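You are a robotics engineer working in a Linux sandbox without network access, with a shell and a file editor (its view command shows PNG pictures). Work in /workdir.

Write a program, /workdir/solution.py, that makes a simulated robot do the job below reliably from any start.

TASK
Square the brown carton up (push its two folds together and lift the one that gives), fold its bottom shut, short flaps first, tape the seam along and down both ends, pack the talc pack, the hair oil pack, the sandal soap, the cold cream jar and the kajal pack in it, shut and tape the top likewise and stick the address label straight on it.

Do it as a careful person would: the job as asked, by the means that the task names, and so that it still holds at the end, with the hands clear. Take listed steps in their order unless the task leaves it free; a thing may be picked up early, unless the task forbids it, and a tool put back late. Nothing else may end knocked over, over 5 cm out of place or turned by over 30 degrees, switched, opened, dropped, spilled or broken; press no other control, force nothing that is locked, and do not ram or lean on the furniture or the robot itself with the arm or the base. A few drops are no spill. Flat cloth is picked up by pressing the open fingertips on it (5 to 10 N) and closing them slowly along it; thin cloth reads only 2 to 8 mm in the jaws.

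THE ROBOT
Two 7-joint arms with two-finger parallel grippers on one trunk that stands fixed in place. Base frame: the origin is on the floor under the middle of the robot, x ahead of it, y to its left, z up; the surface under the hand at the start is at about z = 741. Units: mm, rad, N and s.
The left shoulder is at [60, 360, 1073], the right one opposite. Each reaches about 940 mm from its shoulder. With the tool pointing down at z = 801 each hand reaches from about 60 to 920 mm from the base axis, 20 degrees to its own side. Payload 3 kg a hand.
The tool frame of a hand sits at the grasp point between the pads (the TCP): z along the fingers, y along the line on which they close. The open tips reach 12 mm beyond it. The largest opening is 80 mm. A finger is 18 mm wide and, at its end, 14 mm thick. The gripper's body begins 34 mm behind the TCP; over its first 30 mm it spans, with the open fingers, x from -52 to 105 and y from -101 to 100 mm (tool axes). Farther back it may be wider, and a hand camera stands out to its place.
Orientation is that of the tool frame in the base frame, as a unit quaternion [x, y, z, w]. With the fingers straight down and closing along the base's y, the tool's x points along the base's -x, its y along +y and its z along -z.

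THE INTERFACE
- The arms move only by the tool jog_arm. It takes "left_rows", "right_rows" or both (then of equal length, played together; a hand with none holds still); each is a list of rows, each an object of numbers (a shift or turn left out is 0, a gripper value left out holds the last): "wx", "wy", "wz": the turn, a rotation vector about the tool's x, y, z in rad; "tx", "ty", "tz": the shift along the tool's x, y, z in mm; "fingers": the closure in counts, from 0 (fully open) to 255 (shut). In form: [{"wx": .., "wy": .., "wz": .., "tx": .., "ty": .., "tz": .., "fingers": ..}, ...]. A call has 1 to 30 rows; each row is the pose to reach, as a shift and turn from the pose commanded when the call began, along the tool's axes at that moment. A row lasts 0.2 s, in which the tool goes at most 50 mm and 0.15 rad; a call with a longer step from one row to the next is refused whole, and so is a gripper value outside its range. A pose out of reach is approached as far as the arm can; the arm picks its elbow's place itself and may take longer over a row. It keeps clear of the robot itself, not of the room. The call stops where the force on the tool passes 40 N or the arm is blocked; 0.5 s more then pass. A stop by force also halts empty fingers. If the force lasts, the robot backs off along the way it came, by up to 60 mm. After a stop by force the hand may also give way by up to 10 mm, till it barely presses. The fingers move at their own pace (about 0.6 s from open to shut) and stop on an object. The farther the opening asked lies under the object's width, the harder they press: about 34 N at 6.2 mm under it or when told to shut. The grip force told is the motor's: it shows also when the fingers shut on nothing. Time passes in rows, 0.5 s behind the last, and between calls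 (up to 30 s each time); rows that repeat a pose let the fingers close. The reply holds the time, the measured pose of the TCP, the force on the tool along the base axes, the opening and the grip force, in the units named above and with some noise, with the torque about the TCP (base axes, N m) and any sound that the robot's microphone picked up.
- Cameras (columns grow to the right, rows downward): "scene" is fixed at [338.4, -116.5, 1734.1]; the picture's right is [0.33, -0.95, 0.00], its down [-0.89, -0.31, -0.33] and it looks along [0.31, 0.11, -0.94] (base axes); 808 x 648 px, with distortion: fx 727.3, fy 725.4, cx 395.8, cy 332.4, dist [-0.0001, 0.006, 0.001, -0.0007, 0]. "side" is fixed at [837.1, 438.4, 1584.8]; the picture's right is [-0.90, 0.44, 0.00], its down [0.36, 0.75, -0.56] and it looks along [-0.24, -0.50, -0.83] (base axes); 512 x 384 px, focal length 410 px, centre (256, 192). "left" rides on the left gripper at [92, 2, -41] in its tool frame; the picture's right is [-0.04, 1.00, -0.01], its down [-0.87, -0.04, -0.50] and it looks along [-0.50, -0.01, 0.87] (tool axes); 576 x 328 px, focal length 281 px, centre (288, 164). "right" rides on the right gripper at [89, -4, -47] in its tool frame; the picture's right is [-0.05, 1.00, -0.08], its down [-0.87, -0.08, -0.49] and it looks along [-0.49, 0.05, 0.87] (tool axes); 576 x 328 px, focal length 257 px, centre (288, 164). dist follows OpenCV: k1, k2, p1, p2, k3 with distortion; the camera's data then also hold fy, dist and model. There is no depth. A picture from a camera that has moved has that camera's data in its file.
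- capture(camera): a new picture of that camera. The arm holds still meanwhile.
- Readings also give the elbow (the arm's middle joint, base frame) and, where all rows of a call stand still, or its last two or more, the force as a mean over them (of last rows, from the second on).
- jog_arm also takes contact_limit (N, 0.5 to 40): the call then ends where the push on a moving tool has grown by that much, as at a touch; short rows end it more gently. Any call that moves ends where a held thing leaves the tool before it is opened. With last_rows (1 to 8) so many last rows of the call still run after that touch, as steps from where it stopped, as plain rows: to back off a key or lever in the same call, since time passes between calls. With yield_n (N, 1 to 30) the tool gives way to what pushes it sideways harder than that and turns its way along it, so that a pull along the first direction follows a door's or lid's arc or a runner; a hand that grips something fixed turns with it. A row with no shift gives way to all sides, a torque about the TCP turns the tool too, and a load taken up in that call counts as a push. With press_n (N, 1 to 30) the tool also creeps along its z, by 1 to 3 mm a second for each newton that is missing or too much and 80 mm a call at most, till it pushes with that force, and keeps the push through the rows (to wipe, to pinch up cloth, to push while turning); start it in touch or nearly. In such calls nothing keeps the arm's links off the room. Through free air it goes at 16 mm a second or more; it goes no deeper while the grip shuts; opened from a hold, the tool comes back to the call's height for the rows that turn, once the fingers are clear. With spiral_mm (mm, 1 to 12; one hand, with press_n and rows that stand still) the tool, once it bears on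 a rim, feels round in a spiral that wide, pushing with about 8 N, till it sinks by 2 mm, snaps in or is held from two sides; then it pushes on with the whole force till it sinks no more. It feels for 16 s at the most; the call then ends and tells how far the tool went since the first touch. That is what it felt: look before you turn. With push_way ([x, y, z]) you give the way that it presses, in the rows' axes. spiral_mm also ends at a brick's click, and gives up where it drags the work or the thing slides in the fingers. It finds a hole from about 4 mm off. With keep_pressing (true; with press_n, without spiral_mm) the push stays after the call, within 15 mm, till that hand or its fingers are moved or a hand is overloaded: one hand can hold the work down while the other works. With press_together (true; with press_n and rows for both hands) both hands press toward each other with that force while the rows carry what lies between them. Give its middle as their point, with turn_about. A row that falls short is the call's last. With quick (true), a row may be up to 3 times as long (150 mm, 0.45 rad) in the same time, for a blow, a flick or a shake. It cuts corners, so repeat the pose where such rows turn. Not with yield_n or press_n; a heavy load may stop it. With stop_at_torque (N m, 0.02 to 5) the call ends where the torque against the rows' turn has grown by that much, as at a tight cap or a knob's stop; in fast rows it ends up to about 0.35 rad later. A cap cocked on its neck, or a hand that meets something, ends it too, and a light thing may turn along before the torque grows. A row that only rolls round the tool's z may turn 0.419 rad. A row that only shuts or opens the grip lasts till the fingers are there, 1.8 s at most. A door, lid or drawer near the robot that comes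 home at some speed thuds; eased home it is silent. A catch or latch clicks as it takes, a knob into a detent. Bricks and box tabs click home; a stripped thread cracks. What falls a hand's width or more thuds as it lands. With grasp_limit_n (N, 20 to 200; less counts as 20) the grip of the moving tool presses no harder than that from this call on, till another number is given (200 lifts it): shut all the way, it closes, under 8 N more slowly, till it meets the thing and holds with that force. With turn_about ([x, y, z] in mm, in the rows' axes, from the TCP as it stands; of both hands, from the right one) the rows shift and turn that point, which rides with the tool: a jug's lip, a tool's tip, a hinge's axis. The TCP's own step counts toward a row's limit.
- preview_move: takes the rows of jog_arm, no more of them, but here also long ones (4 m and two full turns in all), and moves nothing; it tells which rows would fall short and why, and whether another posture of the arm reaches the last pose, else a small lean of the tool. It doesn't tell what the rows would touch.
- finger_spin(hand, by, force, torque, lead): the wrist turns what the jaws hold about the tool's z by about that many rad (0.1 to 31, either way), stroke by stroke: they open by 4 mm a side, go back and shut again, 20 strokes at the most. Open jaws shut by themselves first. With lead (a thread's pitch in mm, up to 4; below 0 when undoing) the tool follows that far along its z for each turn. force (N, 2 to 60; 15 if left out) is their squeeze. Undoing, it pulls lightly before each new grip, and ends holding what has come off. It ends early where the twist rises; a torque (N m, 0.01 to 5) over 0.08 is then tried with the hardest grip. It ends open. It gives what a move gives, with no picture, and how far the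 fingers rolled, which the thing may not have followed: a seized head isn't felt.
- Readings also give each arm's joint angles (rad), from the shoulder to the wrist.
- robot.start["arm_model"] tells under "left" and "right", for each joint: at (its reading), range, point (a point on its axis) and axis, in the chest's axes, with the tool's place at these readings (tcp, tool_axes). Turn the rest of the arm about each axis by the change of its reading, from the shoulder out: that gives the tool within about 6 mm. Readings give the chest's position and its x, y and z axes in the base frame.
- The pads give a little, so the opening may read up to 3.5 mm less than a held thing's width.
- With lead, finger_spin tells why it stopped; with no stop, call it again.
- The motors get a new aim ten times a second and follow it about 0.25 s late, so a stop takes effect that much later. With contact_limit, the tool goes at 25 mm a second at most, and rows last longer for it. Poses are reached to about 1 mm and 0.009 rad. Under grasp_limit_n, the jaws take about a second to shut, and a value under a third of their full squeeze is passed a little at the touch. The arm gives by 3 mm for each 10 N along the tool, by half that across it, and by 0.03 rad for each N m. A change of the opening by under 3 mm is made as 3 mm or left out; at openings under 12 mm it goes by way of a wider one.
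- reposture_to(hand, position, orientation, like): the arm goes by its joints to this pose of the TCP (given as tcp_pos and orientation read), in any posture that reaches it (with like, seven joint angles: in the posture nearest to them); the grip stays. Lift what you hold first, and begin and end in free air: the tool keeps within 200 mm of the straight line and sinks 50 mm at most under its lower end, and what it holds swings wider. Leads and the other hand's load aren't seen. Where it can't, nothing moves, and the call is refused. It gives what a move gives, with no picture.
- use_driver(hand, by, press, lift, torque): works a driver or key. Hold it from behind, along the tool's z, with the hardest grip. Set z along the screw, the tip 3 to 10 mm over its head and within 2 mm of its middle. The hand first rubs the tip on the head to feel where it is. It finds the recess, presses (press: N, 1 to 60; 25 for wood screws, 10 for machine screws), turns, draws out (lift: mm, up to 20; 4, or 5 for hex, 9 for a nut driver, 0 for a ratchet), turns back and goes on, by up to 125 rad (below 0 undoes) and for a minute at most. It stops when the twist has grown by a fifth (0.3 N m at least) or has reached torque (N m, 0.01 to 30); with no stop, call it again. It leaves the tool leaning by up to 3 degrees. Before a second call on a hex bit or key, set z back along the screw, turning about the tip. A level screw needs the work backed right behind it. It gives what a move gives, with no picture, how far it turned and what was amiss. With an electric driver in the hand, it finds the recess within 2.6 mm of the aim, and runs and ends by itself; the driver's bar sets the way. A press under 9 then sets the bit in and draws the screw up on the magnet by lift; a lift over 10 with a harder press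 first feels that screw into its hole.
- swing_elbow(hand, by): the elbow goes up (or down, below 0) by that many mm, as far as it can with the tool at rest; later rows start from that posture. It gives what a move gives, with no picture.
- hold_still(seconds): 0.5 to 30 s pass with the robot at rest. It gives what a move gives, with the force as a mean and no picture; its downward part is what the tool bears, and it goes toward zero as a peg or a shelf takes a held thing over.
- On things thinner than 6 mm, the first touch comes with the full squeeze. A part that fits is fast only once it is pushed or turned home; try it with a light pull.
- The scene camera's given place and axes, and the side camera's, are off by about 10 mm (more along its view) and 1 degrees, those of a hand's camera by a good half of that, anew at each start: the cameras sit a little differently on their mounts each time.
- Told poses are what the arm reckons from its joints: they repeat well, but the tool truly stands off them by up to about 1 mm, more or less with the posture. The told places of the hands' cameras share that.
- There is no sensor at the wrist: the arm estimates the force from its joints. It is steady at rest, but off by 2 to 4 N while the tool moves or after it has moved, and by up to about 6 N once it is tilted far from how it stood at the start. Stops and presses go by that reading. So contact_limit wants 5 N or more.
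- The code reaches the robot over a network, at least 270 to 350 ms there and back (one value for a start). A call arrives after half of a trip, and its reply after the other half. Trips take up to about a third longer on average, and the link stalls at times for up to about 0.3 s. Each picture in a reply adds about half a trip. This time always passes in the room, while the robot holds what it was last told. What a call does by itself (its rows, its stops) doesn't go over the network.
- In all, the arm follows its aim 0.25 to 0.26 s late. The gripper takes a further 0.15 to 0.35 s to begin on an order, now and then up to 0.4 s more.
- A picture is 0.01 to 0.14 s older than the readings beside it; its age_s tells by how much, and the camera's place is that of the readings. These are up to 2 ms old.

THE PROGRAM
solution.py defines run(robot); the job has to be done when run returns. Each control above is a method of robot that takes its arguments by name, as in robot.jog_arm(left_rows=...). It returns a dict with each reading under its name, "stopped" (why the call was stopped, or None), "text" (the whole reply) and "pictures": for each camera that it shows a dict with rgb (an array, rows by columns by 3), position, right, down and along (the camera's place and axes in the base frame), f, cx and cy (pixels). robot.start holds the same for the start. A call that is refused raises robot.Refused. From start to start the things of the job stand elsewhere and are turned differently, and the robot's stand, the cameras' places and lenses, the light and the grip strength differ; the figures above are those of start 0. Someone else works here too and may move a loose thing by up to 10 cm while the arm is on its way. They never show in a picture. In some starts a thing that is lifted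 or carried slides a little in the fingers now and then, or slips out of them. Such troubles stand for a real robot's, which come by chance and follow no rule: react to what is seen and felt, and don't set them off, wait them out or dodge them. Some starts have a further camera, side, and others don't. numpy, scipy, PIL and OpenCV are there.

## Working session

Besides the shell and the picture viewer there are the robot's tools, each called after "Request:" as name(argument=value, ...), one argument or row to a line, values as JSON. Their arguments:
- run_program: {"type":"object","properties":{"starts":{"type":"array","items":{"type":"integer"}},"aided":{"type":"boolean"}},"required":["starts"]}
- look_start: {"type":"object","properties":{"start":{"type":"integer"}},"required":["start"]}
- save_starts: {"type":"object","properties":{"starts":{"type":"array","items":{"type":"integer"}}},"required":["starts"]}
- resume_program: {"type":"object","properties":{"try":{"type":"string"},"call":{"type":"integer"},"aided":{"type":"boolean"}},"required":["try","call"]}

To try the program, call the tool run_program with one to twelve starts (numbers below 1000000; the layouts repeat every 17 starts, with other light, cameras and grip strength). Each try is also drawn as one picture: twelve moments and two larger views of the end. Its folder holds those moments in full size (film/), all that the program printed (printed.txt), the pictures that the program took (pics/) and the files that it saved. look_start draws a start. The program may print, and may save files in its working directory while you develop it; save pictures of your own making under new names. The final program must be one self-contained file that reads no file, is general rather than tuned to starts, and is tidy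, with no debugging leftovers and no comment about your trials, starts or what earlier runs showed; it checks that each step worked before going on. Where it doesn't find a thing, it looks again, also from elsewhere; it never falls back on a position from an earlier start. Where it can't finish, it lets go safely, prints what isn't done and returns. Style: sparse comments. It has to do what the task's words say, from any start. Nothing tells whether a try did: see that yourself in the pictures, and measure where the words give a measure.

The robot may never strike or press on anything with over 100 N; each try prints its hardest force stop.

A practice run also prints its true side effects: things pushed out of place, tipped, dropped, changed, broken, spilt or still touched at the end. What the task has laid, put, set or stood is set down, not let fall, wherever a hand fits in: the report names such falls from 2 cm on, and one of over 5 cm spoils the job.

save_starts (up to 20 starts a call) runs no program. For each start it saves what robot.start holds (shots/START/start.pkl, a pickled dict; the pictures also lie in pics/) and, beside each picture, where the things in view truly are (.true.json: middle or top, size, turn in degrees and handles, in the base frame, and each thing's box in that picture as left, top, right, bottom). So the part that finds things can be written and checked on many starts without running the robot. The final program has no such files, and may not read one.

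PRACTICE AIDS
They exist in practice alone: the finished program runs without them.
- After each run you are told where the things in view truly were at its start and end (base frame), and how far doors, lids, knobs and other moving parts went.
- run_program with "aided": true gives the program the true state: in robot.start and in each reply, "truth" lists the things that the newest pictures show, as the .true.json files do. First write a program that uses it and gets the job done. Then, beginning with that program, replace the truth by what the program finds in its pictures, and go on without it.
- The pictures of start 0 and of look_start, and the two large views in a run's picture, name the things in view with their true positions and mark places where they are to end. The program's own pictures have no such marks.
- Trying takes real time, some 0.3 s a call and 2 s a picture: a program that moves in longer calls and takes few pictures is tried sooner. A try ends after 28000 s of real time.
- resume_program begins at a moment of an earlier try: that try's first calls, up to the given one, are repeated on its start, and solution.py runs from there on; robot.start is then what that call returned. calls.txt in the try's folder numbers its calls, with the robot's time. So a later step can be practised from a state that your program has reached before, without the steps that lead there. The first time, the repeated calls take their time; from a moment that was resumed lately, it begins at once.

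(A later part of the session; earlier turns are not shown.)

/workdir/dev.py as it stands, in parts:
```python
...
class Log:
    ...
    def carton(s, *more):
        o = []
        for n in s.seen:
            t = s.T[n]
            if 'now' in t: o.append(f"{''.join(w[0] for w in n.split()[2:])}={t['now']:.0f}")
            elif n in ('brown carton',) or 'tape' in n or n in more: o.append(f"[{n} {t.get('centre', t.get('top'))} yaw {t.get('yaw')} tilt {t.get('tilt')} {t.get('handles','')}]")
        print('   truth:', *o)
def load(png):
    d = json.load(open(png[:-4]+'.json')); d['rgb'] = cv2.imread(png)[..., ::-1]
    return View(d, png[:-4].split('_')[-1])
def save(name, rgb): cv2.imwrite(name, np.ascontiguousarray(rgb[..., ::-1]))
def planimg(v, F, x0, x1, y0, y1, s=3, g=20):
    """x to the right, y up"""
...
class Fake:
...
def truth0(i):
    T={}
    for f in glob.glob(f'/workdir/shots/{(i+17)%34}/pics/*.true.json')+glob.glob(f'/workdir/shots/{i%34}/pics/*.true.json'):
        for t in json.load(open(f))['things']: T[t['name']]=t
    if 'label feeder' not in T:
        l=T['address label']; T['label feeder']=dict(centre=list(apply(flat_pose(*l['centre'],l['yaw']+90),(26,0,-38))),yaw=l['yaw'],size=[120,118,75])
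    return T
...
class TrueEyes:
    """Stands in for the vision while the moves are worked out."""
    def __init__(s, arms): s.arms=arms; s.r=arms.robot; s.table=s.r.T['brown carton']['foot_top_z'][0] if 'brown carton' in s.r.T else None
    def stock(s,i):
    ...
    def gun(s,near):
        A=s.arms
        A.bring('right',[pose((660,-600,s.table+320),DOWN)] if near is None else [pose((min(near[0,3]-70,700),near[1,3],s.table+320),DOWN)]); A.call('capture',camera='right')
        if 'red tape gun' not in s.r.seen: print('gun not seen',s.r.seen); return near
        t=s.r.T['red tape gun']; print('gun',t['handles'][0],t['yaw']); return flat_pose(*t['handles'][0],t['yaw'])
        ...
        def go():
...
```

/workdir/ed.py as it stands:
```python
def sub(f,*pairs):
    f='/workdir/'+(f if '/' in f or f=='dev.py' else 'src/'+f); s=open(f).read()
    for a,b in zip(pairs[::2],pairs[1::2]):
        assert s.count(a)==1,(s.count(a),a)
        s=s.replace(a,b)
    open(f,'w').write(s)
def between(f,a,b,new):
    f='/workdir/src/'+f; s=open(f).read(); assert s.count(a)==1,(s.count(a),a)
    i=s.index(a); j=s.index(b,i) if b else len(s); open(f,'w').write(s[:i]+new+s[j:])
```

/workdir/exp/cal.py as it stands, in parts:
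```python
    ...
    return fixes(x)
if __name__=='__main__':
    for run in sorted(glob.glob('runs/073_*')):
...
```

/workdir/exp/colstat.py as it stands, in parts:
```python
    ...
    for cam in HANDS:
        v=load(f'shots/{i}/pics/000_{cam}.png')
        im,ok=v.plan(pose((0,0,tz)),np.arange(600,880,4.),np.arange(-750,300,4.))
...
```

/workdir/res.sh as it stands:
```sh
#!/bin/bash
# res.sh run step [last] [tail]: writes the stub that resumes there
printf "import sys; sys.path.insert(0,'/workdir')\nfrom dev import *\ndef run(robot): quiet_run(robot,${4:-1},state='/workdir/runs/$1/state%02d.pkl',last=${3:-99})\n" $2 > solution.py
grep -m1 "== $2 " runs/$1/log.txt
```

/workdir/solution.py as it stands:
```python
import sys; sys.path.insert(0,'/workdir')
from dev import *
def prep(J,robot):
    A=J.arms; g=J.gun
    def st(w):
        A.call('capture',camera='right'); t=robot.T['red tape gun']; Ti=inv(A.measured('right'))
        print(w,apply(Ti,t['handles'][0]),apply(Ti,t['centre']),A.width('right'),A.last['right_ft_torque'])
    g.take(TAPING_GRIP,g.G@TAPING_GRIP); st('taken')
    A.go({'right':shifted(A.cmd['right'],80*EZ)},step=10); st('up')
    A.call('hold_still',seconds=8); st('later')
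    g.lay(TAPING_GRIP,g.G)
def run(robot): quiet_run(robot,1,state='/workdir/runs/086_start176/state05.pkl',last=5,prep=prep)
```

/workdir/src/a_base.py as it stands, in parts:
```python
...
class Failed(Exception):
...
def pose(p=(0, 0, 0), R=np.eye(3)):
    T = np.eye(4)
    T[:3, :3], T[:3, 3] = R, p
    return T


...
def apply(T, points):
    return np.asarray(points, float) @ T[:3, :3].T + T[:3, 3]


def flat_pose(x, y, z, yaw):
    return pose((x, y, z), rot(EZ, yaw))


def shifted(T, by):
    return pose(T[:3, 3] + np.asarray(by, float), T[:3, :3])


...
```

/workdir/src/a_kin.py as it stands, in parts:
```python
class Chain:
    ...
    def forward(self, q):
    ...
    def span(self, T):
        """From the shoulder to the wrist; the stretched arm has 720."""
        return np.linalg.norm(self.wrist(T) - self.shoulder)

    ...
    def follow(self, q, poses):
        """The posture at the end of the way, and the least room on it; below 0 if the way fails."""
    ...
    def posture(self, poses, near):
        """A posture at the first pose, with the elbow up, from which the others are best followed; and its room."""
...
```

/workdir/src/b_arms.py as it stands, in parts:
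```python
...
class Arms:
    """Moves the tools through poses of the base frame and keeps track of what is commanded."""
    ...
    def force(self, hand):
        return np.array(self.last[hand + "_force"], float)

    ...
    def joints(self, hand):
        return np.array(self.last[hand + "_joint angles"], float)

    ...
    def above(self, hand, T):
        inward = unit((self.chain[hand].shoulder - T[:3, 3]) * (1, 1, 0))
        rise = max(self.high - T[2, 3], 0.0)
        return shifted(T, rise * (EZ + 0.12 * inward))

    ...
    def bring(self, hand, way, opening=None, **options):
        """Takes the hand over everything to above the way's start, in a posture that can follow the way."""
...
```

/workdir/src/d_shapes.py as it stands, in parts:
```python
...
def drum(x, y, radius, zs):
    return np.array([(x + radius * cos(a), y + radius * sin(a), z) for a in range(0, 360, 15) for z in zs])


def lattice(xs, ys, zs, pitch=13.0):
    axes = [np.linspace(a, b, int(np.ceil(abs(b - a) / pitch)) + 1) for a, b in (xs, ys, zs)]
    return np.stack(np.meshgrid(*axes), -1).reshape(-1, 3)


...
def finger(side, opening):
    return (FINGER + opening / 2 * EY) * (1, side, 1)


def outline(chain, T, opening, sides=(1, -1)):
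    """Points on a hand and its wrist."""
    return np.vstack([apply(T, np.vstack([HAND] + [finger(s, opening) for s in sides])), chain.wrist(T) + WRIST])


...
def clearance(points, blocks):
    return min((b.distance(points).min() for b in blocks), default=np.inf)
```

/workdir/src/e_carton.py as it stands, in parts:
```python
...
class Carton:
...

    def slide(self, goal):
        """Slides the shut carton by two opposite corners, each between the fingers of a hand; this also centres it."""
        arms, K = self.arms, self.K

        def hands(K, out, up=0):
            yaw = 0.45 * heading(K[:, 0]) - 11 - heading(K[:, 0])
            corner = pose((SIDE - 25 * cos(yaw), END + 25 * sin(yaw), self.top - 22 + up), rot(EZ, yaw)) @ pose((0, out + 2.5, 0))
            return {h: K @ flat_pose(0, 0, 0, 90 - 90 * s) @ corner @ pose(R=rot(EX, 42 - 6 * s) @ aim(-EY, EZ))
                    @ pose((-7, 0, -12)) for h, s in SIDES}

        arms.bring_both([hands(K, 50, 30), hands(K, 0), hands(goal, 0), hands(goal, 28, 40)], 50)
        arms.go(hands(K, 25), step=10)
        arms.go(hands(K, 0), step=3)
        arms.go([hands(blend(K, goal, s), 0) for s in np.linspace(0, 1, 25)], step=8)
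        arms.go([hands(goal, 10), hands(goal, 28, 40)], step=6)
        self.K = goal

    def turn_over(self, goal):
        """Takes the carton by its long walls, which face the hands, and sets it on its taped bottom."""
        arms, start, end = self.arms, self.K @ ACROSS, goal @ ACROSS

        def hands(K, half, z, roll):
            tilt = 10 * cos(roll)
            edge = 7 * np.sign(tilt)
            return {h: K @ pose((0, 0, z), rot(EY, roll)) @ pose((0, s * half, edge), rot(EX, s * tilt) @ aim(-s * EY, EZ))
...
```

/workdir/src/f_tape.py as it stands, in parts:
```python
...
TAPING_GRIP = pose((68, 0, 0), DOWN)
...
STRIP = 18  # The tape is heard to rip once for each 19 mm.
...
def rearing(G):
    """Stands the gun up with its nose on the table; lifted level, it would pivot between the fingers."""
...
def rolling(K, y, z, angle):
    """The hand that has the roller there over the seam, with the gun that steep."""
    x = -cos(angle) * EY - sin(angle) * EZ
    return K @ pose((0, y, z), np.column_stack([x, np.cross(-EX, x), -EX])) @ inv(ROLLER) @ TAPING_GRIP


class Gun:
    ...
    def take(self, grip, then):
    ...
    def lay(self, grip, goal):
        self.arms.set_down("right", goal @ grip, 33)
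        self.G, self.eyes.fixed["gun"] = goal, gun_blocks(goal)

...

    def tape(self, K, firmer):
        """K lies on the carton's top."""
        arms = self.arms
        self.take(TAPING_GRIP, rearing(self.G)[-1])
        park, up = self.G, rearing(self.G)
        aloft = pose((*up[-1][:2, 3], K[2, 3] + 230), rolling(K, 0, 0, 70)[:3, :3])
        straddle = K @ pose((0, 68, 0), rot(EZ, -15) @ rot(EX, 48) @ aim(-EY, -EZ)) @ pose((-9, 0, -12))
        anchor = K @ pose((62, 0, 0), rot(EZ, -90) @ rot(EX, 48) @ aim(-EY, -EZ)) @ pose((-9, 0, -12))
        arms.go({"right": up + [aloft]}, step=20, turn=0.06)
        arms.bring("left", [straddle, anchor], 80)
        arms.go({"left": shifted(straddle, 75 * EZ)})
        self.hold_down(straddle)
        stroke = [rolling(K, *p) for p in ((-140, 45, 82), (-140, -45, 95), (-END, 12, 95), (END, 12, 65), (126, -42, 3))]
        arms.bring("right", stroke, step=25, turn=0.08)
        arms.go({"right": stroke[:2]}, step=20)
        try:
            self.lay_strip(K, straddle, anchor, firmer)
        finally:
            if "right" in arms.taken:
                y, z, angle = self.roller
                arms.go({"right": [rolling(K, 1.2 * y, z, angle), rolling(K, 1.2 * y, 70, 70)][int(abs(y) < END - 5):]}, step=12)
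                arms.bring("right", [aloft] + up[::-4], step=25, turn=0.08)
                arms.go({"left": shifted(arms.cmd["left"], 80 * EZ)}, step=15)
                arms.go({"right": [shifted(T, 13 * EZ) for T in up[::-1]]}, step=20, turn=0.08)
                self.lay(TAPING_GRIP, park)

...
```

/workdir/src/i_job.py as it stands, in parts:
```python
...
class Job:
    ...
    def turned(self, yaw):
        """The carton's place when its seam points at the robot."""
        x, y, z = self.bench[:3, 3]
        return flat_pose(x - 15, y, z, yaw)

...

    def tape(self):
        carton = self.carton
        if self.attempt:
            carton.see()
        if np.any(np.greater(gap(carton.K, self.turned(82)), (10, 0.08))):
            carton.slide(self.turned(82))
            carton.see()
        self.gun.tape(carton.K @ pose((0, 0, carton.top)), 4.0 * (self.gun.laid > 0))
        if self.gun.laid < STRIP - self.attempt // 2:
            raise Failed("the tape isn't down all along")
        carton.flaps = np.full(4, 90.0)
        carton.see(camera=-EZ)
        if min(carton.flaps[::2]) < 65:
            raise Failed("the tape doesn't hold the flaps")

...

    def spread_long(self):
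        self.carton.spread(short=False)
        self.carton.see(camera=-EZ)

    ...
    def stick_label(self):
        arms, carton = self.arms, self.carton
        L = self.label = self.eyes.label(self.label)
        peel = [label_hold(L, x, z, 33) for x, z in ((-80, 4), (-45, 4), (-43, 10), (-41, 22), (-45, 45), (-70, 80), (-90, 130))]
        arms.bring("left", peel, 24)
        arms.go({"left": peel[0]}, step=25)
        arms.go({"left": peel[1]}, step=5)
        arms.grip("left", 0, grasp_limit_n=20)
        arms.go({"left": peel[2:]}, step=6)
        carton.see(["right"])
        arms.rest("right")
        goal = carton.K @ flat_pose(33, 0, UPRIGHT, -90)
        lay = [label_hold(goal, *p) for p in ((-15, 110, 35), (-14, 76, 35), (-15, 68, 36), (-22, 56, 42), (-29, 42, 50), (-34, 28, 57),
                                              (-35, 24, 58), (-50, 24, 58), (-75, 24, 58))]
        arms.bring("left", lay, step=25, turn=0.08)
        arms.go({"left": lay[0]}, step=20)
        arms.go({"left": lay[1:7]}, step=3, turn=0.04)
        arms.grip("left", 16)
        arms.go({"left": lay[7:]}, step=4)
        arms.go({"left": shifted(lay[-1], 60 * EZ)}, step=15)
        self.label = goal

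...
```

```bash
cd /workdir && cut -c1-330 runs/088_start176/log.txt | head -50
```

```text
   [171] see tape gun 649 -691 5 [0] q94 e(0.2 -0.6 0.4)
taken [66.   0.5  0.1] [-27.9  16.9   0.2] 22.1 [-0.14, 0.05, -0.01]
   [179] slid red tape gun [  0.9   0.3   6.4  -0.9  -0.7 -11.9] 21.3
up [ 65.2  -0.2 -11.8] [-27.   17.2   6.6] 21.9 [-0.19, 0.21, 0.06]
later [ 65.5  -0.3 -11.5] [-26.7  17.2   6.9] 21.9 [-0.17, 0.24, 0.07]
   [183] slid red tape gun [-0.3 -0.  -2.6  0.5  0.1  7.3] 20.6
   [184] slid red tape gun [-0.6  0.3 -2.4 -0.6  0.3  5.6] 21.5
== 5 tape the bottom [186] 429s real 0
   [201] see carton 643 -280 81 [174   0  44  84  46  86] q79 e(-1.2 0.7 -0.0) a90 bb44 fb44 lb86 rb86
   [203] see tape gun 654 -691 6 [0] q92 e(-0.1 -0.9 1.0)
   [210] slid red tape gun [-25.8 -41.3  35.8 -28.7 -51.   51. ] 16.5
  [210] 478.4 jog_arm  R [ 687.6 -589.3  830.9] F[ 0.5 -0.2  1.1] w0.0 STOP stopped in row 9 (right hand): the held thing left the tool; the commanded pose is now the measured one
   !! job:67 tape:69 arms:115 arms:68 arms:37
Trying to tape the bottom: what the right hand held has slipped out.
== 5 tape the bottom [215] 490s real 34
   [219] see carton 643 -280 81 [174   1  44  84  46  82] q80 e(-1.2 0.6 -0.1) a90 bb44 fb44 lb86 rb86
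   [221] see tape gun 636 -619 1 [-1] q92 e(-0.1 0.9 0.6)
   hold 17 [ 0.3 -2.2 21.5]
 (1 -51) (2 -52) (4 -55)   [241] slid red tape gun [ 1.5  1.1  1.4  0.2 -2.2  0.8] 21.1
 (6 -67) (7 -63) (8 -70) -44:8.5:1 -28:8.5:2 (8 -54)   [246] slid red tape gun [ 0.1  0.5 -0.2 -1.1 -2.2 -0.8] 20.5
 (10 -55) -9:10.0:3   [247] slid red tape gun [-2.  -1.   0.8  0.1  3.   0.7] 21.4
 -105:-1.0:4 -86:-1.0:5 -67:-1.0:6 -48:-1.0:7   hold 14 [-2.3  3.2 21.2]
 -29:-1.0:8 -10:-1.0:9 10:-1.0:10 29:-1.0:11 48:-1.0:12 67:-1.0:13 86:-1.0:14 105:-1.0:15 (-1 -22) (0 -29) (1 -15) (2 -58) (3 -54) (4 -59)   [272] slid red tape gun [-0.3  2.2 -1.  -1.4 -1.6  0.1] 21.4
 (5 -63) (6 -63) (7 -78) (8 -75) (9 -79) (10 -83) (11 -99) -9:11.0:15   [279] slid red tape gun [ 0.6  2.5  1.7 -1.  -4.1 -2.3] 21.2
   [288] slid red tape gun [ 0.4  0.9 -0.  -0.9 -2.8 -1.6] 21.0
 -26:11.0:15   [292] slid red tape gun [-3.3 -6.   0.4  0.4 10.   0.3] 20.8
  [293] 632.5 jog_arm  R [ 578.7 -419.8 1153.5] F[ 0.7  0.7 -1.4] w22.1  heard: snap
   [296] slid red tape gun [ 0.6  0.3 -0.5  0.3 -0.5 -2.3] 21.4
   [298] slid red tape gun [-0.6 -0.1 -2.2  0.4 -0.2  5.2] 20.7
   !! job:67 tape:77 tape:130 tape:116
Trying to tape the bottom: the tape doesn't come off the gun.
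== 5 tape the bottom [306] 663s real 213
   [310] see carton 645 -277 81 [174   1  78  84  67  82] q73 e(-0.8 0.5 -0.1) a90 
   [312] see tape gun 645 -620 1 [0] q92 e(-0.1 0.2 0.9)
   [320] slid red tape gun [ 0.7  0.1  2.9  1.  -1.   1.5] 20.8
   hold 17 [ 3.  -0.4 21.8]
 (5 -46) -44:5.0:15 -28:5.0:15 (5 -51) -9:5.0:15 -105:3.0:16 -86:3.0:17 -67:3.0:18 -48:3.0:19   hold 14 [-0.3  3.7 22.1]
 -29:3.0:20 -10:3.0:21 10:3.0:22 29:3.0:23 48:3.0:23 67:3.0:24 86:3.0:25 105:3.0:26   [351] slid red tape gun [-0.8  0.5 -0.8 -1.3  2.3  0.3] 20.7
 (3 29) -9:3.0:27 -26:3.0:28 (3 46) -41:3.0:29   [354] slid red tape gun [-0.3 -1.2  0.7  0.9  2.8 -0.2] 21.4
 cut 34 cut 39 cut 44 cut 49 cut 54 cut 59 cut 64  [361] 782.6 jog_arm  R [ 471.1 -248.3 1158.1] F[ 0.5  0.5 -2.6] w22.7  heard: snap
   [364] slid red tape gun [ 1.2  1.5  1.9 -0.6 -5.  -4.3] 21.1
   [367] slid red tape gun [-0.7 -0.7 -2.3  0.2  0.3  4.6] 21.2
  [367] 799.6 jog_arm  R [ 716.1 -618.6  781.1] F[ 1.  -0.6 -2.3] w21.9 STOP stopped in row 5 (right hand): touch
   [375] see carton 647 -276 81 [174   1  97  90  87  88] q76 e(-0.9 -0.1 -0.8) a90 
The parcel is packed, taped and labelled.
END 811.5 366
```

```bash
cd /workdir && cp v/f_tape_087.py src/f_tape.py
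python3 - <<'E'
from dev import *
print([k for k in truth0(0) if 'carton' not in k])
ims=[]
for i in range(17):
    T=truth0(i); z=T['brown carton']['foot_top_z'][0]
    v=load(f'shots/{i}/pics/'+[f for f in os.listdir(f'shots/{i}/pics') if f.endswith('scene.png')][0])
    im=planimg(v,pose((0,0,z)),520,1200,-800,100,0.42,100)
    cv2.putText(im,str(i),(30,40),0,0.7,(255,0,0),2); ims.append(im)
ims.append(ims[0]*0)
save('v/a.png',np.vstack([np.hstack(ims[i:i+6]) for i in range(0,18,6)]))
E
```

```text
['talc pack', 'hair oil pack', 'sandal soap', 'cold cream jar', 'kajal pack', 'address label', 'label feeder']
```

View /workdir/v/a.png

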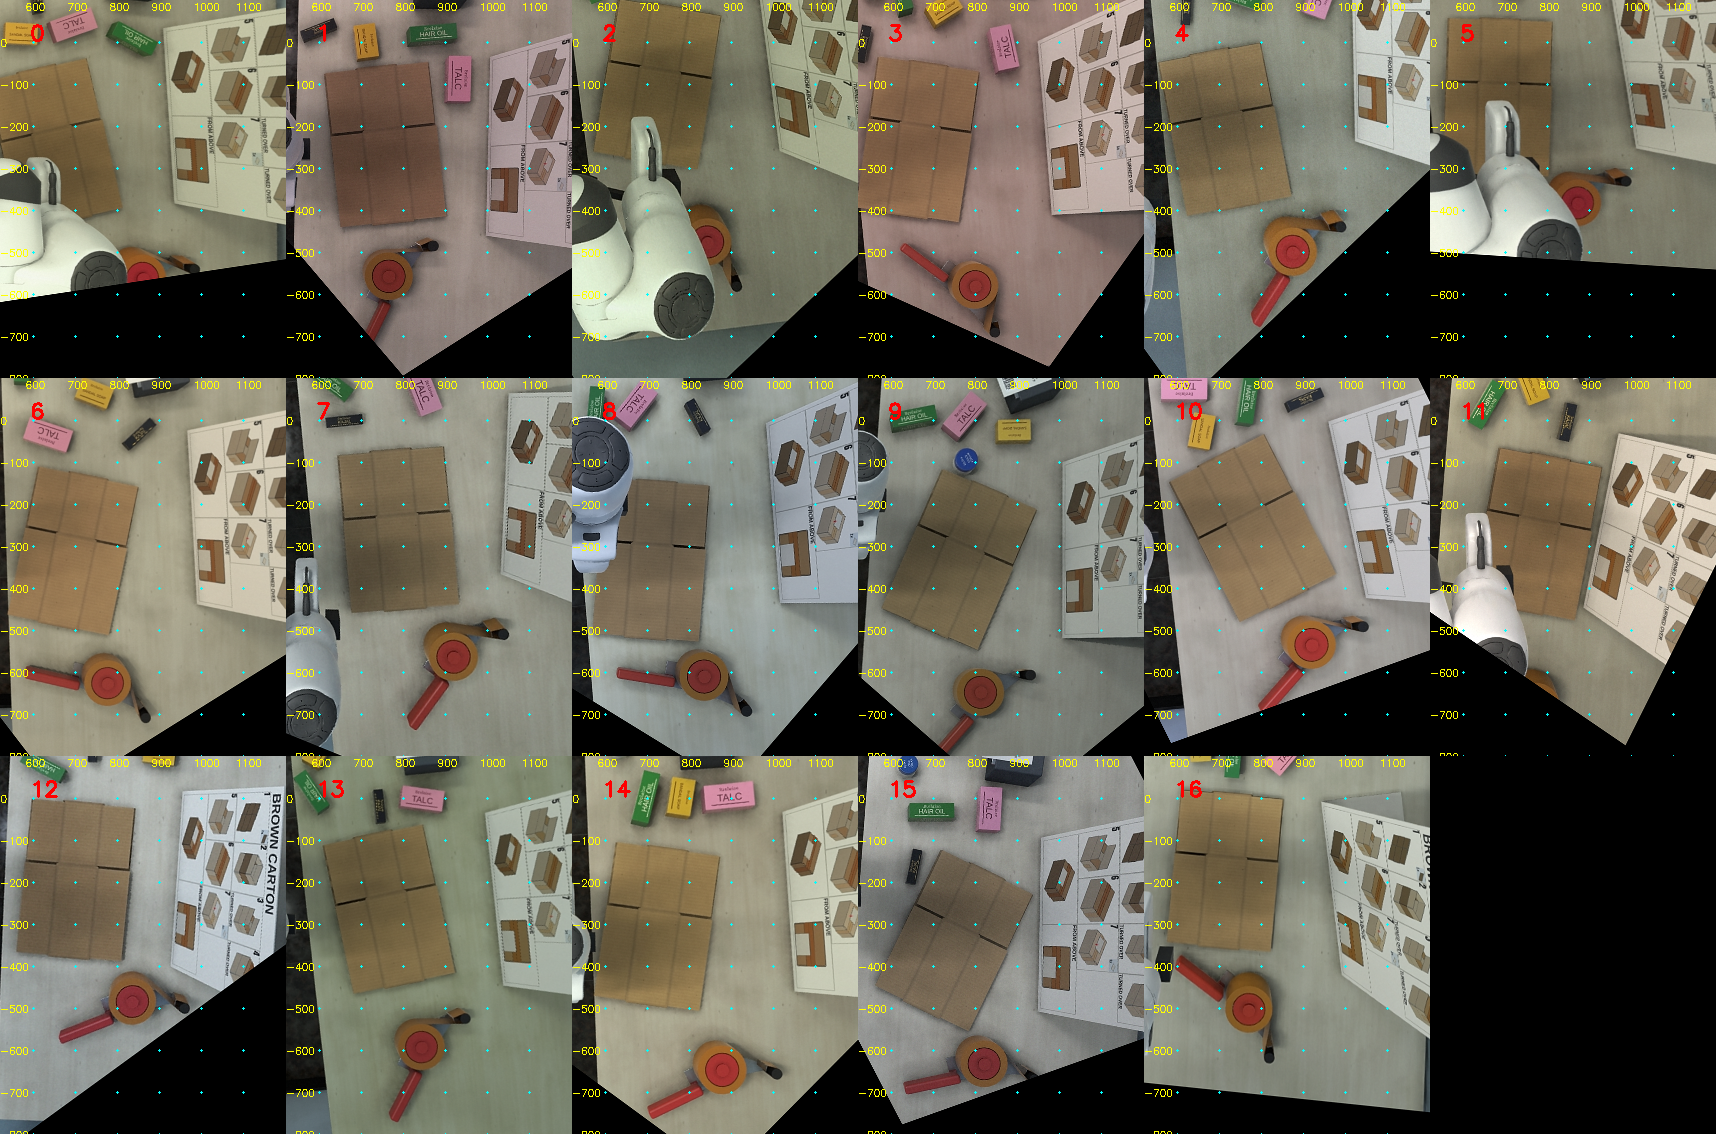

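```bash
cd /workdir && cat > exp/tape_o.py <<'E'
import sys; sys.path.insert(0,'/workdir')
from dev import *
from scipy.spatial import cKDTree
np.set_printoptions(precision=2)
A=Arms(Fake(0)); R=A.chain['right']; L=A.chain['left']
GUN=np.vstack([lattice((-60,71),(-11,11),(-13,13)),drum(130,26,53,(-29,0,29)),drum(234,-32,12,(-29,25)),lattice((40,230),(-20,20),(-29,-29))])
def links(C,q):
    P=C.forward(q)[1]; return np.linspace(P[3],P[5],10)
def d(a,b): return cKDTree(a).query(b)[0].min()
def test(w,far,anchor_f,straddle_f,dx=-25,leave=-48):
  for (kx,ky,tz) in ((660,-280,748),(680,-280,730),(660,-200,730)):
    for top in (174,100):
        A.high=tz+315; K=flat_pose(kx+dx,ky,tz+top,w); G=flat_pose(650,ky-410,tz+29,5)
        up=rearing(G); aloft = pose((*up[-1][:2, 3], K[2, 3] + 230), rolling(K, 0, 0, 70)[:3, :3])
        st=((-140, 45, 120), (-140, -45, far),(-126,0,far), (-END, 12, 115),(leave,12,95),(0,12,95),(60,12,80), (END, 12, 65),(126,3,30), (126, -42, 14),(126,-42,55))
        way=[A.above('right',up[0])]+up[::4]+[aloft]+[rolling(K, *p) for p in st]
        q=A.joints('right'); o=[];Q=[]
        for T in way+[rolling(K,150,70,70),aloft]+up[::-4]:
            q,r=R.follow(q,[T]); o.append(round(float(r),2)); Q.append(q)
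        S,An=straddle_f(K),anchor_f(K)
        ql,rl=L.posture([A.above('left',S),S,An],A.joints('left')); qs=L.follow(ql,[S])[0]; qa=L.follow(qs,[An])[0]
        dd=[]
        for i,p in enumerate(st):
            T=rolling(K,*p); right=np.vstack([outline(R,T,22),apply(T@inv(TAPING_GRIP),GUN)])
            m=999
            for Tl,qq in ([(S,qs)] if i<4 else [(S,qs),(An,qa)] if i==4 else [(An,qa)]):
                m=min(m,d(right,outline(L,Tl,80)),d(right,links(L,qq))-60)
            dd.append(int(m))
        print(kx,ky,tz,top,'R',min(o[:6]),o[6:17],min(o[17:]),'span',int(R.span(way[7])),'L',round(rl,2),int(L.span(S)),int(L.span(An)),dd)
mk=lambda x,y,az,el,roll=0:(lambda K:K@pose((x,y,0),rot(EZ,az)@rot(EX,el)@aim(-EY,-EZ))@pose((-9,0,-12)))
if __name__=='__main__':
    for w,far,an in ((55,145,(62,50,-90,55)),(55,145,(58,40,-78,48))):
        print(w,far,an); test(w,far,mk(*an),mk(0,68,-5,48))
E
python3 exp/tape_o.py
```

```text
55 145 (62, 50, -90, 55)
660 -280 748 174 R 0.6 [0.44, 0.08, 0.08, 0.37, 0.81, 0.79, 0.51, 0.26, 0.06, 0.06, 0.11] 0.19 span 661 L 0.25 591 701 [182, 187, 165, 153, 36, 18, 13, 17, 21, 22, 18]
660 -280 748 100 R 0.6 [0.54, 0.13, 0.15, 0.45, 0.83, 0.81, 0.52, 0.27, 0.12, 0.16, 0.21] 0.2 span 678 L 0.16 601 701 [182, 187, 165, 153, 36, 18, 13, 17, 21, 22, 18]
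680 -280 730 174 R 0.58 [0.43, 0.03, 0.05, 0.35, 0.8, 0.8, 0.57, 0.32, 0.13, 0.14, 0.19] 0.25 span 684 L 0.09 606 716 [182, 187, 165, 153, 36, 18, 13, 17, 21, 22, 18]
680 -280 730 100 R 0.58 [0.52, 0.05, 0.1, 0.43, 0.82, 0.82, 0.59, 0.35, 0.2, 0.24, 0.29] 0.27 span 701 L 0.01 617 718 [182, 187, 165, 153, 36, 18, 13, 17, 21, 22, 18]
660 -200 730 174 R 0.61 [0.55, 0.2, 0.19, 0.48, 0.73, 0.66, 0.52, 0.31, 0.18, 0.19, 0.22] 0.26 span 646 L 0.19 534 656 [182, 187, 165, 153, 36, 18, 13, 17, 21, 22, 18]
660 -200 730 100 R 0.61 [0.65, 0.24, 0.26, 0.56, 0.74, 0.68, 0.53, 0.33, 0.23, 0.27, 0.31] 0.27 span 665 L 0.18 547 658 [182, 187, 165, 153, 36, 18, 13, 17, 21, 22, 18]
55 145 (58, 40, -78, 48)
660 -280 748 174 R 0.6 [0.44, 0.08, 0.08, 0.37, 0.81, 0.79, 0.51, 0.26, 0.06, 0.06, 0.11] 0.19 span 661 L 0.21 591 682 [182, 187, 165, 153, 33, 26, 8, 12, 19, 27, 11]
660 -280 748 100 R 0.6 [0.54, 0.13, 0.15, 0.45, 0.83, 0.81, 0.52, 0.27, 0.12, 0.16, 0.21] 0.2 span 678 L 0.17 601 684 [182, 187, 165, 153, 33, 26, 8, 12, 19, 27, 11]
680 -280 730 174 R 0.58 [0.43, 0.03, 0.05, 0.35, 0.8, 0.8, 0.57, 0.32, 0.13, 0.14, 0.19] 0.25 span 684 L 0.2 606 698 [182, 187, 165, 153, 33, 26, 8, 12, 19, 27, 11]
680 -280 730 100 R 0.58 [0.52, 0.05, 0.1, 0.43, 0.82, 0.82, 0.59, 0.35, 0.2, 0.24, 0.29] 0.27 span 701 L 0.15 617 703 [182, 187, 165, 153, 33, 26, 8, 12, 19, 27, 11]
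660 -200 730 174 R 0.61 [0.55, 0.2, 0.19, 0.48, 0.73, 0.66, 0.52, 0.31, 0.18, 0.19, 0.22] 0.26 span 646 L 0.17 534 638 [182, 187, 165, 153, 33, 26, 8, 12, 19, 27, 11]
660 -200 730 100 R 0.61 [0.65, 0.24, 0.26, 0.56, 0.74, 0.68, 0.53, 0.33, 0.23, 0.27, 0.31] 0.27 span 665 L 0.16 547 643 [182, 187, 165, 153, 33, 26, 8, 12, 19, 27, 11]
```

```bash
cd /workdir && python3 - <<'E'
import sys; sys.path.insert(0,'exp')
from tape_o import *
print(R.low,R.high)
for w in (55,62):
 for kx,tz,top in ((660,748,174),(680,730,100)):
  K=flat_pose(kx-25,-280,tz+top,w); q=A.joints('right'); G=flat_pose(650,-690,tz+29,5); up=rearing(G)
  q=R.follow(q,[A.above('right',up[0])]+up[::4]+[pose((*up[-1][:2, 3], K[2, 3] + 230), rolling(K, 0, 0, 70)[:3, :3])])[0]
  for p in ((-140, 45, 120), (-140, -45, 145),(0,12,95),(END, 12, 65),(126,3,30), (126, -42, 14)):
    T=rolling(K,*p); q,r=R.follow(q,[T]); print(w,top,p,q,round(r,2),(R.forward(q)[1][3]-R.shoulder).round(),int(R.span(T)))
E
```

```text
[-2.86 -1.73 -2.86  0.55 -2.86 -0.58 -3.65] [2.86 1.73 2.86 3.04 2.86 3.12 2.08]
55 174 (-140, 45, 120) [-0.44  0.67  0.18  1.48  1.82  1.26  1.44] 0.44 [241. -97. 198.] 612
55 174 (-140, -45, 145) [-0.42  1.04  0.17  1.19  1.79  1.23  1.79] 0.08 [ 292. -115.   89.] 661
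55 174 (0, 12, 95) [-0.48  0.16  0.29  2.23  1.97  1.37  0.75] 0.41 [126. -39. 299.] 427
55 174 (114.0, 12, 65) [-0.36 -0.34  0.4   2.77  2.18  1.43  0.19] 0.26 [-20.  42. 323.] 264
55 174 (126, 3, 30) [-0.27 -0.41  0.56  2.98  2.34  1.45 -0.54] 0.06 [-47.  58. 318.] 206
55 174 (126, -42, 14) [-0.36 -0.03  0.65  2.95  2.31  1.48 -1.16] 0.06 [ 69.  27. 318.] 213
55 100 (-140, 45, 120) [-0.43  0.88  0.19  1.36  1.81  1.27  1.36] 0.52 [ 275. -108.  140.] 635
55 100 (-140, -45, 145) [-0.38  1.36  0.15  0.84  1.77  1.22  1.83] 0.05 [ 308. -108.  -15.] 701
55 100 (0, 12, 95) [-0.49  0.41  0.3   2.15  1.94  1.38  0.6 ] 0.46 [187. -71. 258.] 452
55 100 (114.0, 12, 65) [-0.41  0.03  0.42  2.69  2.13  1.48 -0.08] 0.35 [ 90.  -2. 314.] 290
55 100 (126, 3, 30) [-0.32  0.1   0.49  2.84  2.21  1.48 -0.91] 0.2 [112.   4. 307.] 246
55 100 (126, -42, 14) [-0.28  0.46  0.43  2.75  2.15  1.47 -1.46] 0.24 [210. -25. 249.] 272
62 174 (-140, 45, 120) [-0.4   0.77  0.18  1.33  1.74  1.32  1.52] 0.35 [262. -94. 171.] 640
62 174 (-140, -45, 145) [-0.36  1.18  0.15  0.96  1.71  1.28  1.92] 0 [ 307. -102.   46.] 690
62 174 (0, 12, 95) [-0.47  0.22  0.27  2.16  1.85  1.44  0.81] 0.32 [141. -48. 291.] 448
62 174 (114.0, 12, 65) [-0.41 -0.3   0.34  2.75  1.98  1.55  0.22] 0.29 [ -6.  33. 325.] 268
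62 174 (126, 3, 30) [-0.34 -0.4   0.44  2.99  2.06  1.57 -0.52] 0.05 [-38.  51. 320.] 193
62 174 (126, -42, 14) [-0.4  -0.04  0.51  2.97  2.02  1.54 -1.13] 0.05 [ 70.  14. 319.] 198
62 100 (-140, 45, 120) [-0.38  0.98  0.18  1.18  1.72  1.33  1.46] 0.42 [ 291. -101.  108.] 664
62 100 (-140, -45, 145) [-0.13  1.56 -0.47  0.55  2.29  1.4   2.04] -11.17 [309. -78. -70.] 730
62 100 (0, 12, 95) [ 0.33  0.52 -0.6   2.09  2.07  1.74  0.76] 0.28 [220.  26. 240.] 473
62 100 (114.0, 12, 65) [ 0.56  0.06 -0.64  2.66  1.95  1.59 -0.03] 0.37 [ 98.   3. 311.] 295
62 100 (126, 3, 30) [ 0.63  0.11 -0.58  2.85  2.    1.62 -0.84] 0.19 [110.  24. 307.] 237
62 100 (126, -42, 14) [ 0.64  0.47 -0.5   2.79  2.1   1.83 -1.27] 0.21 [190.  93. 249.] 262
```

```bash
cd /workdir && python3 - <<'E'
import sys; sys.path.insert(0,'exp')
from tape_o import *
for w,far,an in ((50,148,(64,55,-78,48)),(52,146,(65,55,-80,45))):
    print(w,far,an); test(w,far,mk(*an),mk(0,68,0,48),dx=-15)
E
```

```text
50 148 (64, 55, -78, 48)
660 -280 748 174 R 0.6 [0.48, 0.09, 0.08, 0.39, 0.76, 0.7, 0.52, 0.3, 0.13, 0.13, 0.16] 0.23 span 654 L 0.2 596 692 [185, 191, 169, 153, 48, 30, 23, 11, 15, 16, 11]
660 -280 748 100 R 0.6 [0.59, 0.13, 0.15, 0.48, 0.77, 0.71, 0.52, 0.3, 0.17, 0.21, 0.25] 0.24 span 671 L 0.16 606 695 [185, 191, 169, 157, 48, 30, 23, 11, 15, 16, 11]
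680 -280 730 174 R 0.58 [0.48, 0.05, 0.05, 0.38, 0.77, 0.71, 0.58, 0.35, 0.19, 0.2, 0.24] 0.29 span 676 L 0.2 611 709 [185, 191, 169, 154, 48, 30, 23, 11, 15, 16, 11]
680 -280 730 100 R 0.58 [0.57, 0.07, 0.11, 0.46, 0.78, 0.73, 0.59, 0.37, 0.25, 0.29, 0.33] 0.3 span 694 L 0.16 622 713 [185, 191, 169, 157, 48, 30, 23, 11, 15, 16, 11]
660 -200 730 174 R 0.61 [0.6, 0.21, 0.2, 0.51, 0.64, 0.56, 0.42, 0.24, 0.06, 0.07, 0.14] 0.14 span 638 L 0.16 540 651 [185, 191, 169, 155, 48, 30, 23, 11, 15, 16, 11]
660 -200 730 100 R 0.61 [0.7, 0.26, 0.27, 0.6, 0.65, 0.58, 0.44, 0.27, 0.14, 0.19, 0.26] 0.13 span 657 L 0.17 553 655 [185, 191, 169, 157, 48, 30, 23, 11, 15, 16, 11]
52 146 (65, 55, -80, 45)
660 -280 748 174 R 0.6 [0.46, 0.09, 0.08, 0.38, 0.79, 0.74, 0.53, 0.29, 0.11, 0.11, 0.15] 0.23 span 659 L 0.19 597 689 [185, 191, 169, 152, 48, 30, 26, 14, 17, 18, 15]
660 -280 748 100 R 0.6 [0.56, 0.13, 0.15, 0.47, 0.8, 0.75, 0.53, 0.3, 0.16, 0.2, 0.24] 0.23 span 676 L 0.16 607 692 [185, 191, 169, 156, 48, 30, 26, 14, 17, 18, 15]
680 -280 730 174 R 0.58 [0.45, 0.04, 0.05, 0.37, 0.78, 0.75, 0.59, 0.35, 0.18, 0.19, 0.23] 0.28 span 682 L 0.19 612 706 [185, 191, 169, 153, 48, 30, 26, 14, 17, 18, 15]
680 -280 730 100 R 0.58 [0.54, 0.06, 0.11, 0.45, 0.8, 0.76, 0.6, 0.37, 0.24, 0.28, 0.33] 0.3 span 699 L 0.16 623 710 [185, 191, 169, 157, 48, 30, 26, 14, 17, 18, 15]
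660 -200 730 174 R 0.61 [0.57, 0.21, 0.2, 0.5, 0.68, 0.61, 0.47, 0.29, 0.11, 0.13, 0.2] 0.2 span 644 L 0.16 540 648 [185, 191, 169, 153, 48, 30, 26, 14, 17, 18, 15]
660 -200 730 100 R 0.61 [0.67, 0.26, 0.27, 0.58, 0.69, 0.62, 0.49, 0.32, 0.21, 0.25, 0.32] 0.19 span 662 L 0.16 553 653 [185, 191, 169, 157, 48, 30, 26, 14, 17, 18, 15]
```

```bash
cd /workdir && python3 - <<'E'
from ed import *
between('f_tape.py','    def tape(self, K, firmer):',None,'''    def tape(self, K):
        """K lies on the carton's top. The left hand holds the flaps down astride the seam, and later the carton beside it."""
        arms = self.arms
        self.take(TAPING_GRIP, rearing(self.G)[-1])
        park, up = self.G, rearing(self.G)
        aloft = pose((*up[-1][:2, 3], K[2, 3] + 230), rolling(K, 0, 0, 70)[:3, :3])
        astride = K @ pose((0, 60, 0), rot(EX, 48) @ aim(-EY, -EZ)) @ pose((-9, 0, -12))
        beside = K @ pose((64, 22, 0), rot(EZ, -90) @ rot(EX, 48) @ aim(-EY, -EZ) @ rot(EX, -20)) @ pose((-9, 14, -12))
        arms.go({"right": up + [aloft]}, step=20, turn=0.06)
        arms.bring("left", [astride, beside], 80)
        arms.go({"left": shifted(astride, 75 * EZ)})
        self.hold_down(astride)
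        stroke = [rolling(K, *p) for p in ((-140, 45, 120), (-136, -44, 145), (-END, 12, 100), (END, 12, 65), (126, -42, 14))]
        arms.bring("right", stroke, step=25, turn=0.08)
        arms.go({"right": stroke[:2]}, step=20, turn=0.08)
        try:
            self.lay_strip(K, astride, beside)
        finally:
            if "right" in arms.taken:
                y, z, angle = self.roller
                arms.go({"right": [rolling(K, 1.2 * y, z, angle), rolling(K, 1.2 * y, 70, 80)][int(abs(y) < END - 5):]}, step=12, turn=0.08)
                arms.bring("right", [aloft] + up[::-4], step=25, turn=0.08)
                arms.go({"left": shifted(arms.cmd["left"], 80 * EZ)}, step=15)
                arms.go({"right": [shifted(T, 13 * EZ) for T in up[::-1]]}, step=20, turn=0.08)
                self.lay(TAPING_GRIP, park)

    def hold_down(self, touch):
        arms = self.arms
        free = arms.force("left")[2]
        for depth in range(8, 24, 3):
            arms.go({"left": shifted(touch, -depth * EZ)}, step=6)
            if arms.force("left")[2] - free > 21:
                break
        print("   hold", depth, arms.force("left"))

    def lay_strip(self, K, astride, beside):
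        """Up the far end, along the seam and down the near end; then the gun tips onto its blade.
        It points at what it presses, since a push across it pries the fingers open."""
        arms, before = self.arms, self.laid
        lightest = 3.5 if before else -1.0

        def roll(*places):
            arms.heard, self.roller = [], places[-1]
            arms.go({"right": [rolling(K, *p) for p in places]}, step=7, turn=0.06)
            self.laid += arms.heard.count("rip")

        def stick(place, stations, first, depth):
            """Rolls from station to station, pressing deeper wherever no tape is heard to come off."""
            for k, station in enumerate(stations, first):
                enough = min(self.laid, k) + 1
                for trial in np.arange(depth, 12):
                    roll(place(station, trial)); k in (0, 2, 15, 17) and print(f" ({trial:.0f} {100 * arms.last['right_ft_torque'][0] * K[0, 0] + 100 * arms.last['right_ft_torque'][1] * K[1, 0]:.0f})", end="")
                    if k < before:
                        self.laid = before
                    if self.laid >= enough:
                        depth = trial
                        break
                print(f" {station:.0f}:{trial:.0f}:{self.laid}", end="")
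                if self.laid < k:
                    raise Failed("the tape doesn't come off the gun")
            return depth

        def top(y, depth):
            return y, 12 - depth, np.interp(y, (-105, 0, 100), (100, 90, 70))

        seam = np.linspace(-105, 105, 12)
        depth = stick(lambda z, d: (d - 126, z, 145), (-43, -28, -11), 0, lightest)
        roll((depth - 129, -5, 145), (-125, 8, 130), (-120, 13, 115), (-END, 14, 100))
        depth = stick(top, seam[:4], 3, lightest)
        arms.go({"left": [shifted(T, 25 * EZ) for T in (astride, beside)]}, step=20, opening=(80, 0))
        self.hold_down(beside)
        stick(top, seam[4:], 7, depth)
        roll((END, 14, 58), (125, 11, 44), (131, 2, 28), (131, -11, 14))
        depth = stick(lambda z, d: (126 - d, z, 14), (-11, -27, -42), 15, lightest)
        for angle in range(34, 65, 5):
            roll((126 - depth, -42, angle)); print(" cut", angle, end="")
            if "snap" in arms.heard:
                break
''')
between('i_job.py','    def tape(self):','    def spread_long','''    def slide(self, goal):
        if self.attempt:
            self.carton.see()
        if np.any(np.greater(gap(self.carton.K, goal), (10, 0.08))):
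            self.carton.slide(goal)
            self.carton.see()

    def tape(self):
        carton = self.carton
        self.slide(self.turned(52))
        self.gun.tape(carton.K @ pose((0, 0, carton.top)))
        if self.gun.laid < STRIP - self.attempt // 2:
            raise Failed("the tape isn't down all along")
        carton.flaps = np.full(4, 90.0)
        carton.see(camera=-EZ)
        if min(carton.flaps[::2]) < 65:
            raise Failed("the tape doesn't hold the flaps")

    def turn_over(self):
        self.slide(self.turned(85))
        self.carton.turn_over(self.turned(92))
        self.carton.see()

''')
sub('i_job.py','return flat_pose(x - 15, y, z, yaw)','return flat_pose(315 + x / 2, y, z, yaw)',
'''        arms, carton = self.arms, self.carton
        L = self.label''','''        arms, carton = self.arms, self.carton
        self.slide(shifted(self.turned(82), 40 * EY))
        L = self.label''')
E
python3 - <<'E'
import sys; sys.path.insert(0,'/workdir/exp')
from tape_o import *
be=lambda K:K @ pose((64, 22, 0), rot(EZ, -90) @ rot(EX, 48) @ aim(-EY, -EZ) @ rot(EX, -20)) @ pose((-9, 14, -12))
T=be(np.eye(4)); print(T); P=apply(T,np.vstack([finger(1,0),finger(-1,0),HAND])); print(P[np.argsort(P[:,2])[:3]]); print(P[P[:,0]<82][:,2].min(), apply(T,HAND)[:,2].min())
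test(52,145,be,mk(0,60,0,48),dx=-20)
E
```

```text
[[ 0.74  0.23 -0.63 68.06]
 [ 0.   -0.94 -0.34 12.95]
 [-0.67  0.25 -0.7  17.96]
 [ 0.    0.    0.    1.  ]]
[[168.67  40.13 -27.23]
 [175.08  13.82 -20.11]
 [180.93  46.8  -13.61]]
0.0 -27.22516965060442
660 -280 748 174 R 0.6 [0.47, 0.12, 0.11, 0.4, 0.8, 0.74, 0.51, 0.28, 0.1, 0.1, 0.13] 0.21 span 653 L 0.18 602 685 [177, 183, 161, 145, 35, 34, 12, 24, 24, 30, 23]
660 -280 748 100 R 0.6 [0.57, 0.17, 0.18, 0.48, 0.8, 0.75, 0.51, 0.28, 0.15, 0.18, 0.23] 0.22 span 670 L 0.16 611 690 [177, 183, 161, 149, 35, 34, 12, 24, 24, 30, 23]
680 -280 730 174 R 0.58 [0.46, 0.08, 0.09, 0.39, 0.79, 0.75, 0.57, 0.34, 0.16, 0.17, 0.21] 0.27 span 675 L 0.17 616 702 [177, 183, 161, 146, 35, 34, 12, 24, 24, 30, 23]
680 -280 730 100 R 0.58 [0.55, 0.11, 0.14, 0.46, 0.8, 0.76, 0.59, 0.36, 0.22, 0.26, 0.31] 0.28 span 693 L 0.13 627 708 [177, 183, 161, 149, 35, 34, 12, 24, 24, 30, 23]
660 -200 730 174 R 0.61 [0.58, 0.24, 0.23, 0.51, 0.68, 0.6, 0.46, 0.28, 0.1, 0.12, 0.19] 0.19 span 638 L 0.17 545 642 [177, 183, 161, 147, 35, 34, 12, 24, 24, 30, 23]
660 -200 730 100 R 0.61 [0.68, 0.29, 0.3, 0.6, 0.69, 0.62, 0.49, 0.32, 0.2, 0.24, 0.32] 0.18 span 656 L 0.16 557 648 [177, 183, 161, 149, 35, 34, 12, 24, 24, 30, 23]
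```

```bash
cd /workdir && ./res.sh 086_start176 5 6
```

```text
== 5 tape the bottom [169] 394s real 339
```

Request:
resume_program(
  try="086_start176",
  call=169,
  aided=true,
)

```text
start 176: the program ran to its end; ended at 652 s after 118 calls; force stops 0; side effects: none; picture: runs/089_start176/film.png
truly, at the start (base frame, mm): brown carton middle [712.0, -253.0, 750.0], turned -102.0 degrees; talc pack middle [635.0, -51.0, 763.0], turned 162.0 degrees; brown carton inside top [671.0, -244.0, 826.0], turned -102.0 degrees; hair oil pack middle [575.0, 127.0, 766.0], turned 88.0 degrees; sandal soap middle [745.0, 47.0, 761.0], turned -21.0 degrees; cold cream jar middle [652.0, 172.0, 766.0], turned -170.0 degrees; kajal pack middle [853.0, -47.0, 758.0], turned 43.0 degrees; address label middle [857.0, 103.0, 823.0], turned -79.0 degrees; brown carton back bottom flap middle [597.0, -382.0, 759.0], turned to 0.0 degrees (shut 90.0, open 0.0); brown carton front bottom flap middle [628.0, -235.0, 750.0], turned to 0.0 degrees (shut 90.0, open 0.0); brown carton left bottom flap middle [639.0, -202.0, 756.0], turned to 0.0 degrees (shut 90.0, open 0.0); brown carton back wall middle [682.0, -400.0, 759.0], turned to 178.0 degrees (shut 90.0, open 0.0); brown carton left wall middle [719.0, -218.0, 756.0], turned to 2.0 degrees (shut 90.0, open 0.0); brown carton back top flap middle [766.0, -417.0, 759.0], turned to 0.0 degrees (shut 90.0, open 0.0); brown carton front top flap middle [797.0, -270.0, 750.0], turned to 0.0 degrees (shut 90.0, open 0.0); brown carton left top flap middle [800.0, -235.0, 756.0], turned to 0.0 degrees (shut 90.0, open 0.0)
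truly, at the end (base frame, mm): brown carton middle [648.0, -357.0, 798.0], turned -178.0 degrees; talc pack middle [600.0, 261.0, 763.0], turned -155.0 degrees; brown carton inside top [645.0, -280.0, 756.0], turned -178.0 degrees; hair oil pack middle [575.0, 127.0, 766.0], turned 88.0 degrees; sandal soap middle [745.0, 47.0, 761.0], turned -21.0 degrees; cold cream jar middle [652.0, 172.0, 766.0], turned -170.0 degrees; kajal pack middle [639.0, 0.0, 758.0], turned 0.0 degrees; address label middle [857.0, 103.0, 823.0], turned -79.0 degrees; brown carton front top flap middle [648.0, -356.0, 884.0], turned to 0.1 degrees (shut 90.0, open 0.0); brown carton back top flap middle [642.0, -203.0, 884.0], turned to 0.2 degrees (shut 90.0, open 0.0); brown carton left top flap middle [757.0, -276.0, 880.0], turned to 0.0 degrees (shut 90.0, open 0.0); brown carton right top flap middle [533.0, -284.0, 880.0], turned to -0.0 degrees (shut 90.0, open 0.0); brown carton back wall middle [642.0, -203.0, 798.0], turned to 90.1 degrees (shut 90.0, open 0.0); brown carton left wall middle [757.0, -276.0, 798.0], turned to 89.9 degrees (shut 90.0, open 0.0); brown carton right wall middle [533.0, -284.0, 798.0], turned to 89.9 degrees (shut 90.0, open 0.0); brown carton front bottom flap middle [647.0, -318.0, 750.0], turned to 90.2 degrees (shut 90.0, open 0.0)
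truly, parts that move: brown carton back bottom flap turns from 90 (shut) to 0 (open) degrees: 0 at the start, 0 to 90.3 on the way, 90.2 at the end; brown carton front bottom flap turns from 90 (shut) to 0 (open) degrees: 0 at the start, 0 to 90.3 on the way, 90.2 at the end; brown carton left bottom flap turns from 90 (shut) to 0 (open) degrees: 0 at the start, 0 to 90 on the way, 89.9 at the end; brown carton back wall turns from 90 (shut) to 0 (open) degrees: 178 at the start, 90.1 to 178 on the way, 90.1 at the end; brown carton left wall turns from 90 (shut) to 0 (open) degrees: 2 at the start, 2 to 89.9 on the way, 89.9 at the end; brown carton back top flap turns from 90 (shut) to 0 (open) degrees: 0 at the start, 0 to 0.5 on the way, 0.2 at the end; brown carton front top flap turns from 90 (shut) to 0 (open) degrees: 0 at the start, 0 to 0.1 on the way, 0.1 at the end; brown carton left top flap turns from 90 (shut) to 0 (open) degrees: 0 at the start, 0 to 0 on the way, 0 at the end
END 651.2 280
```

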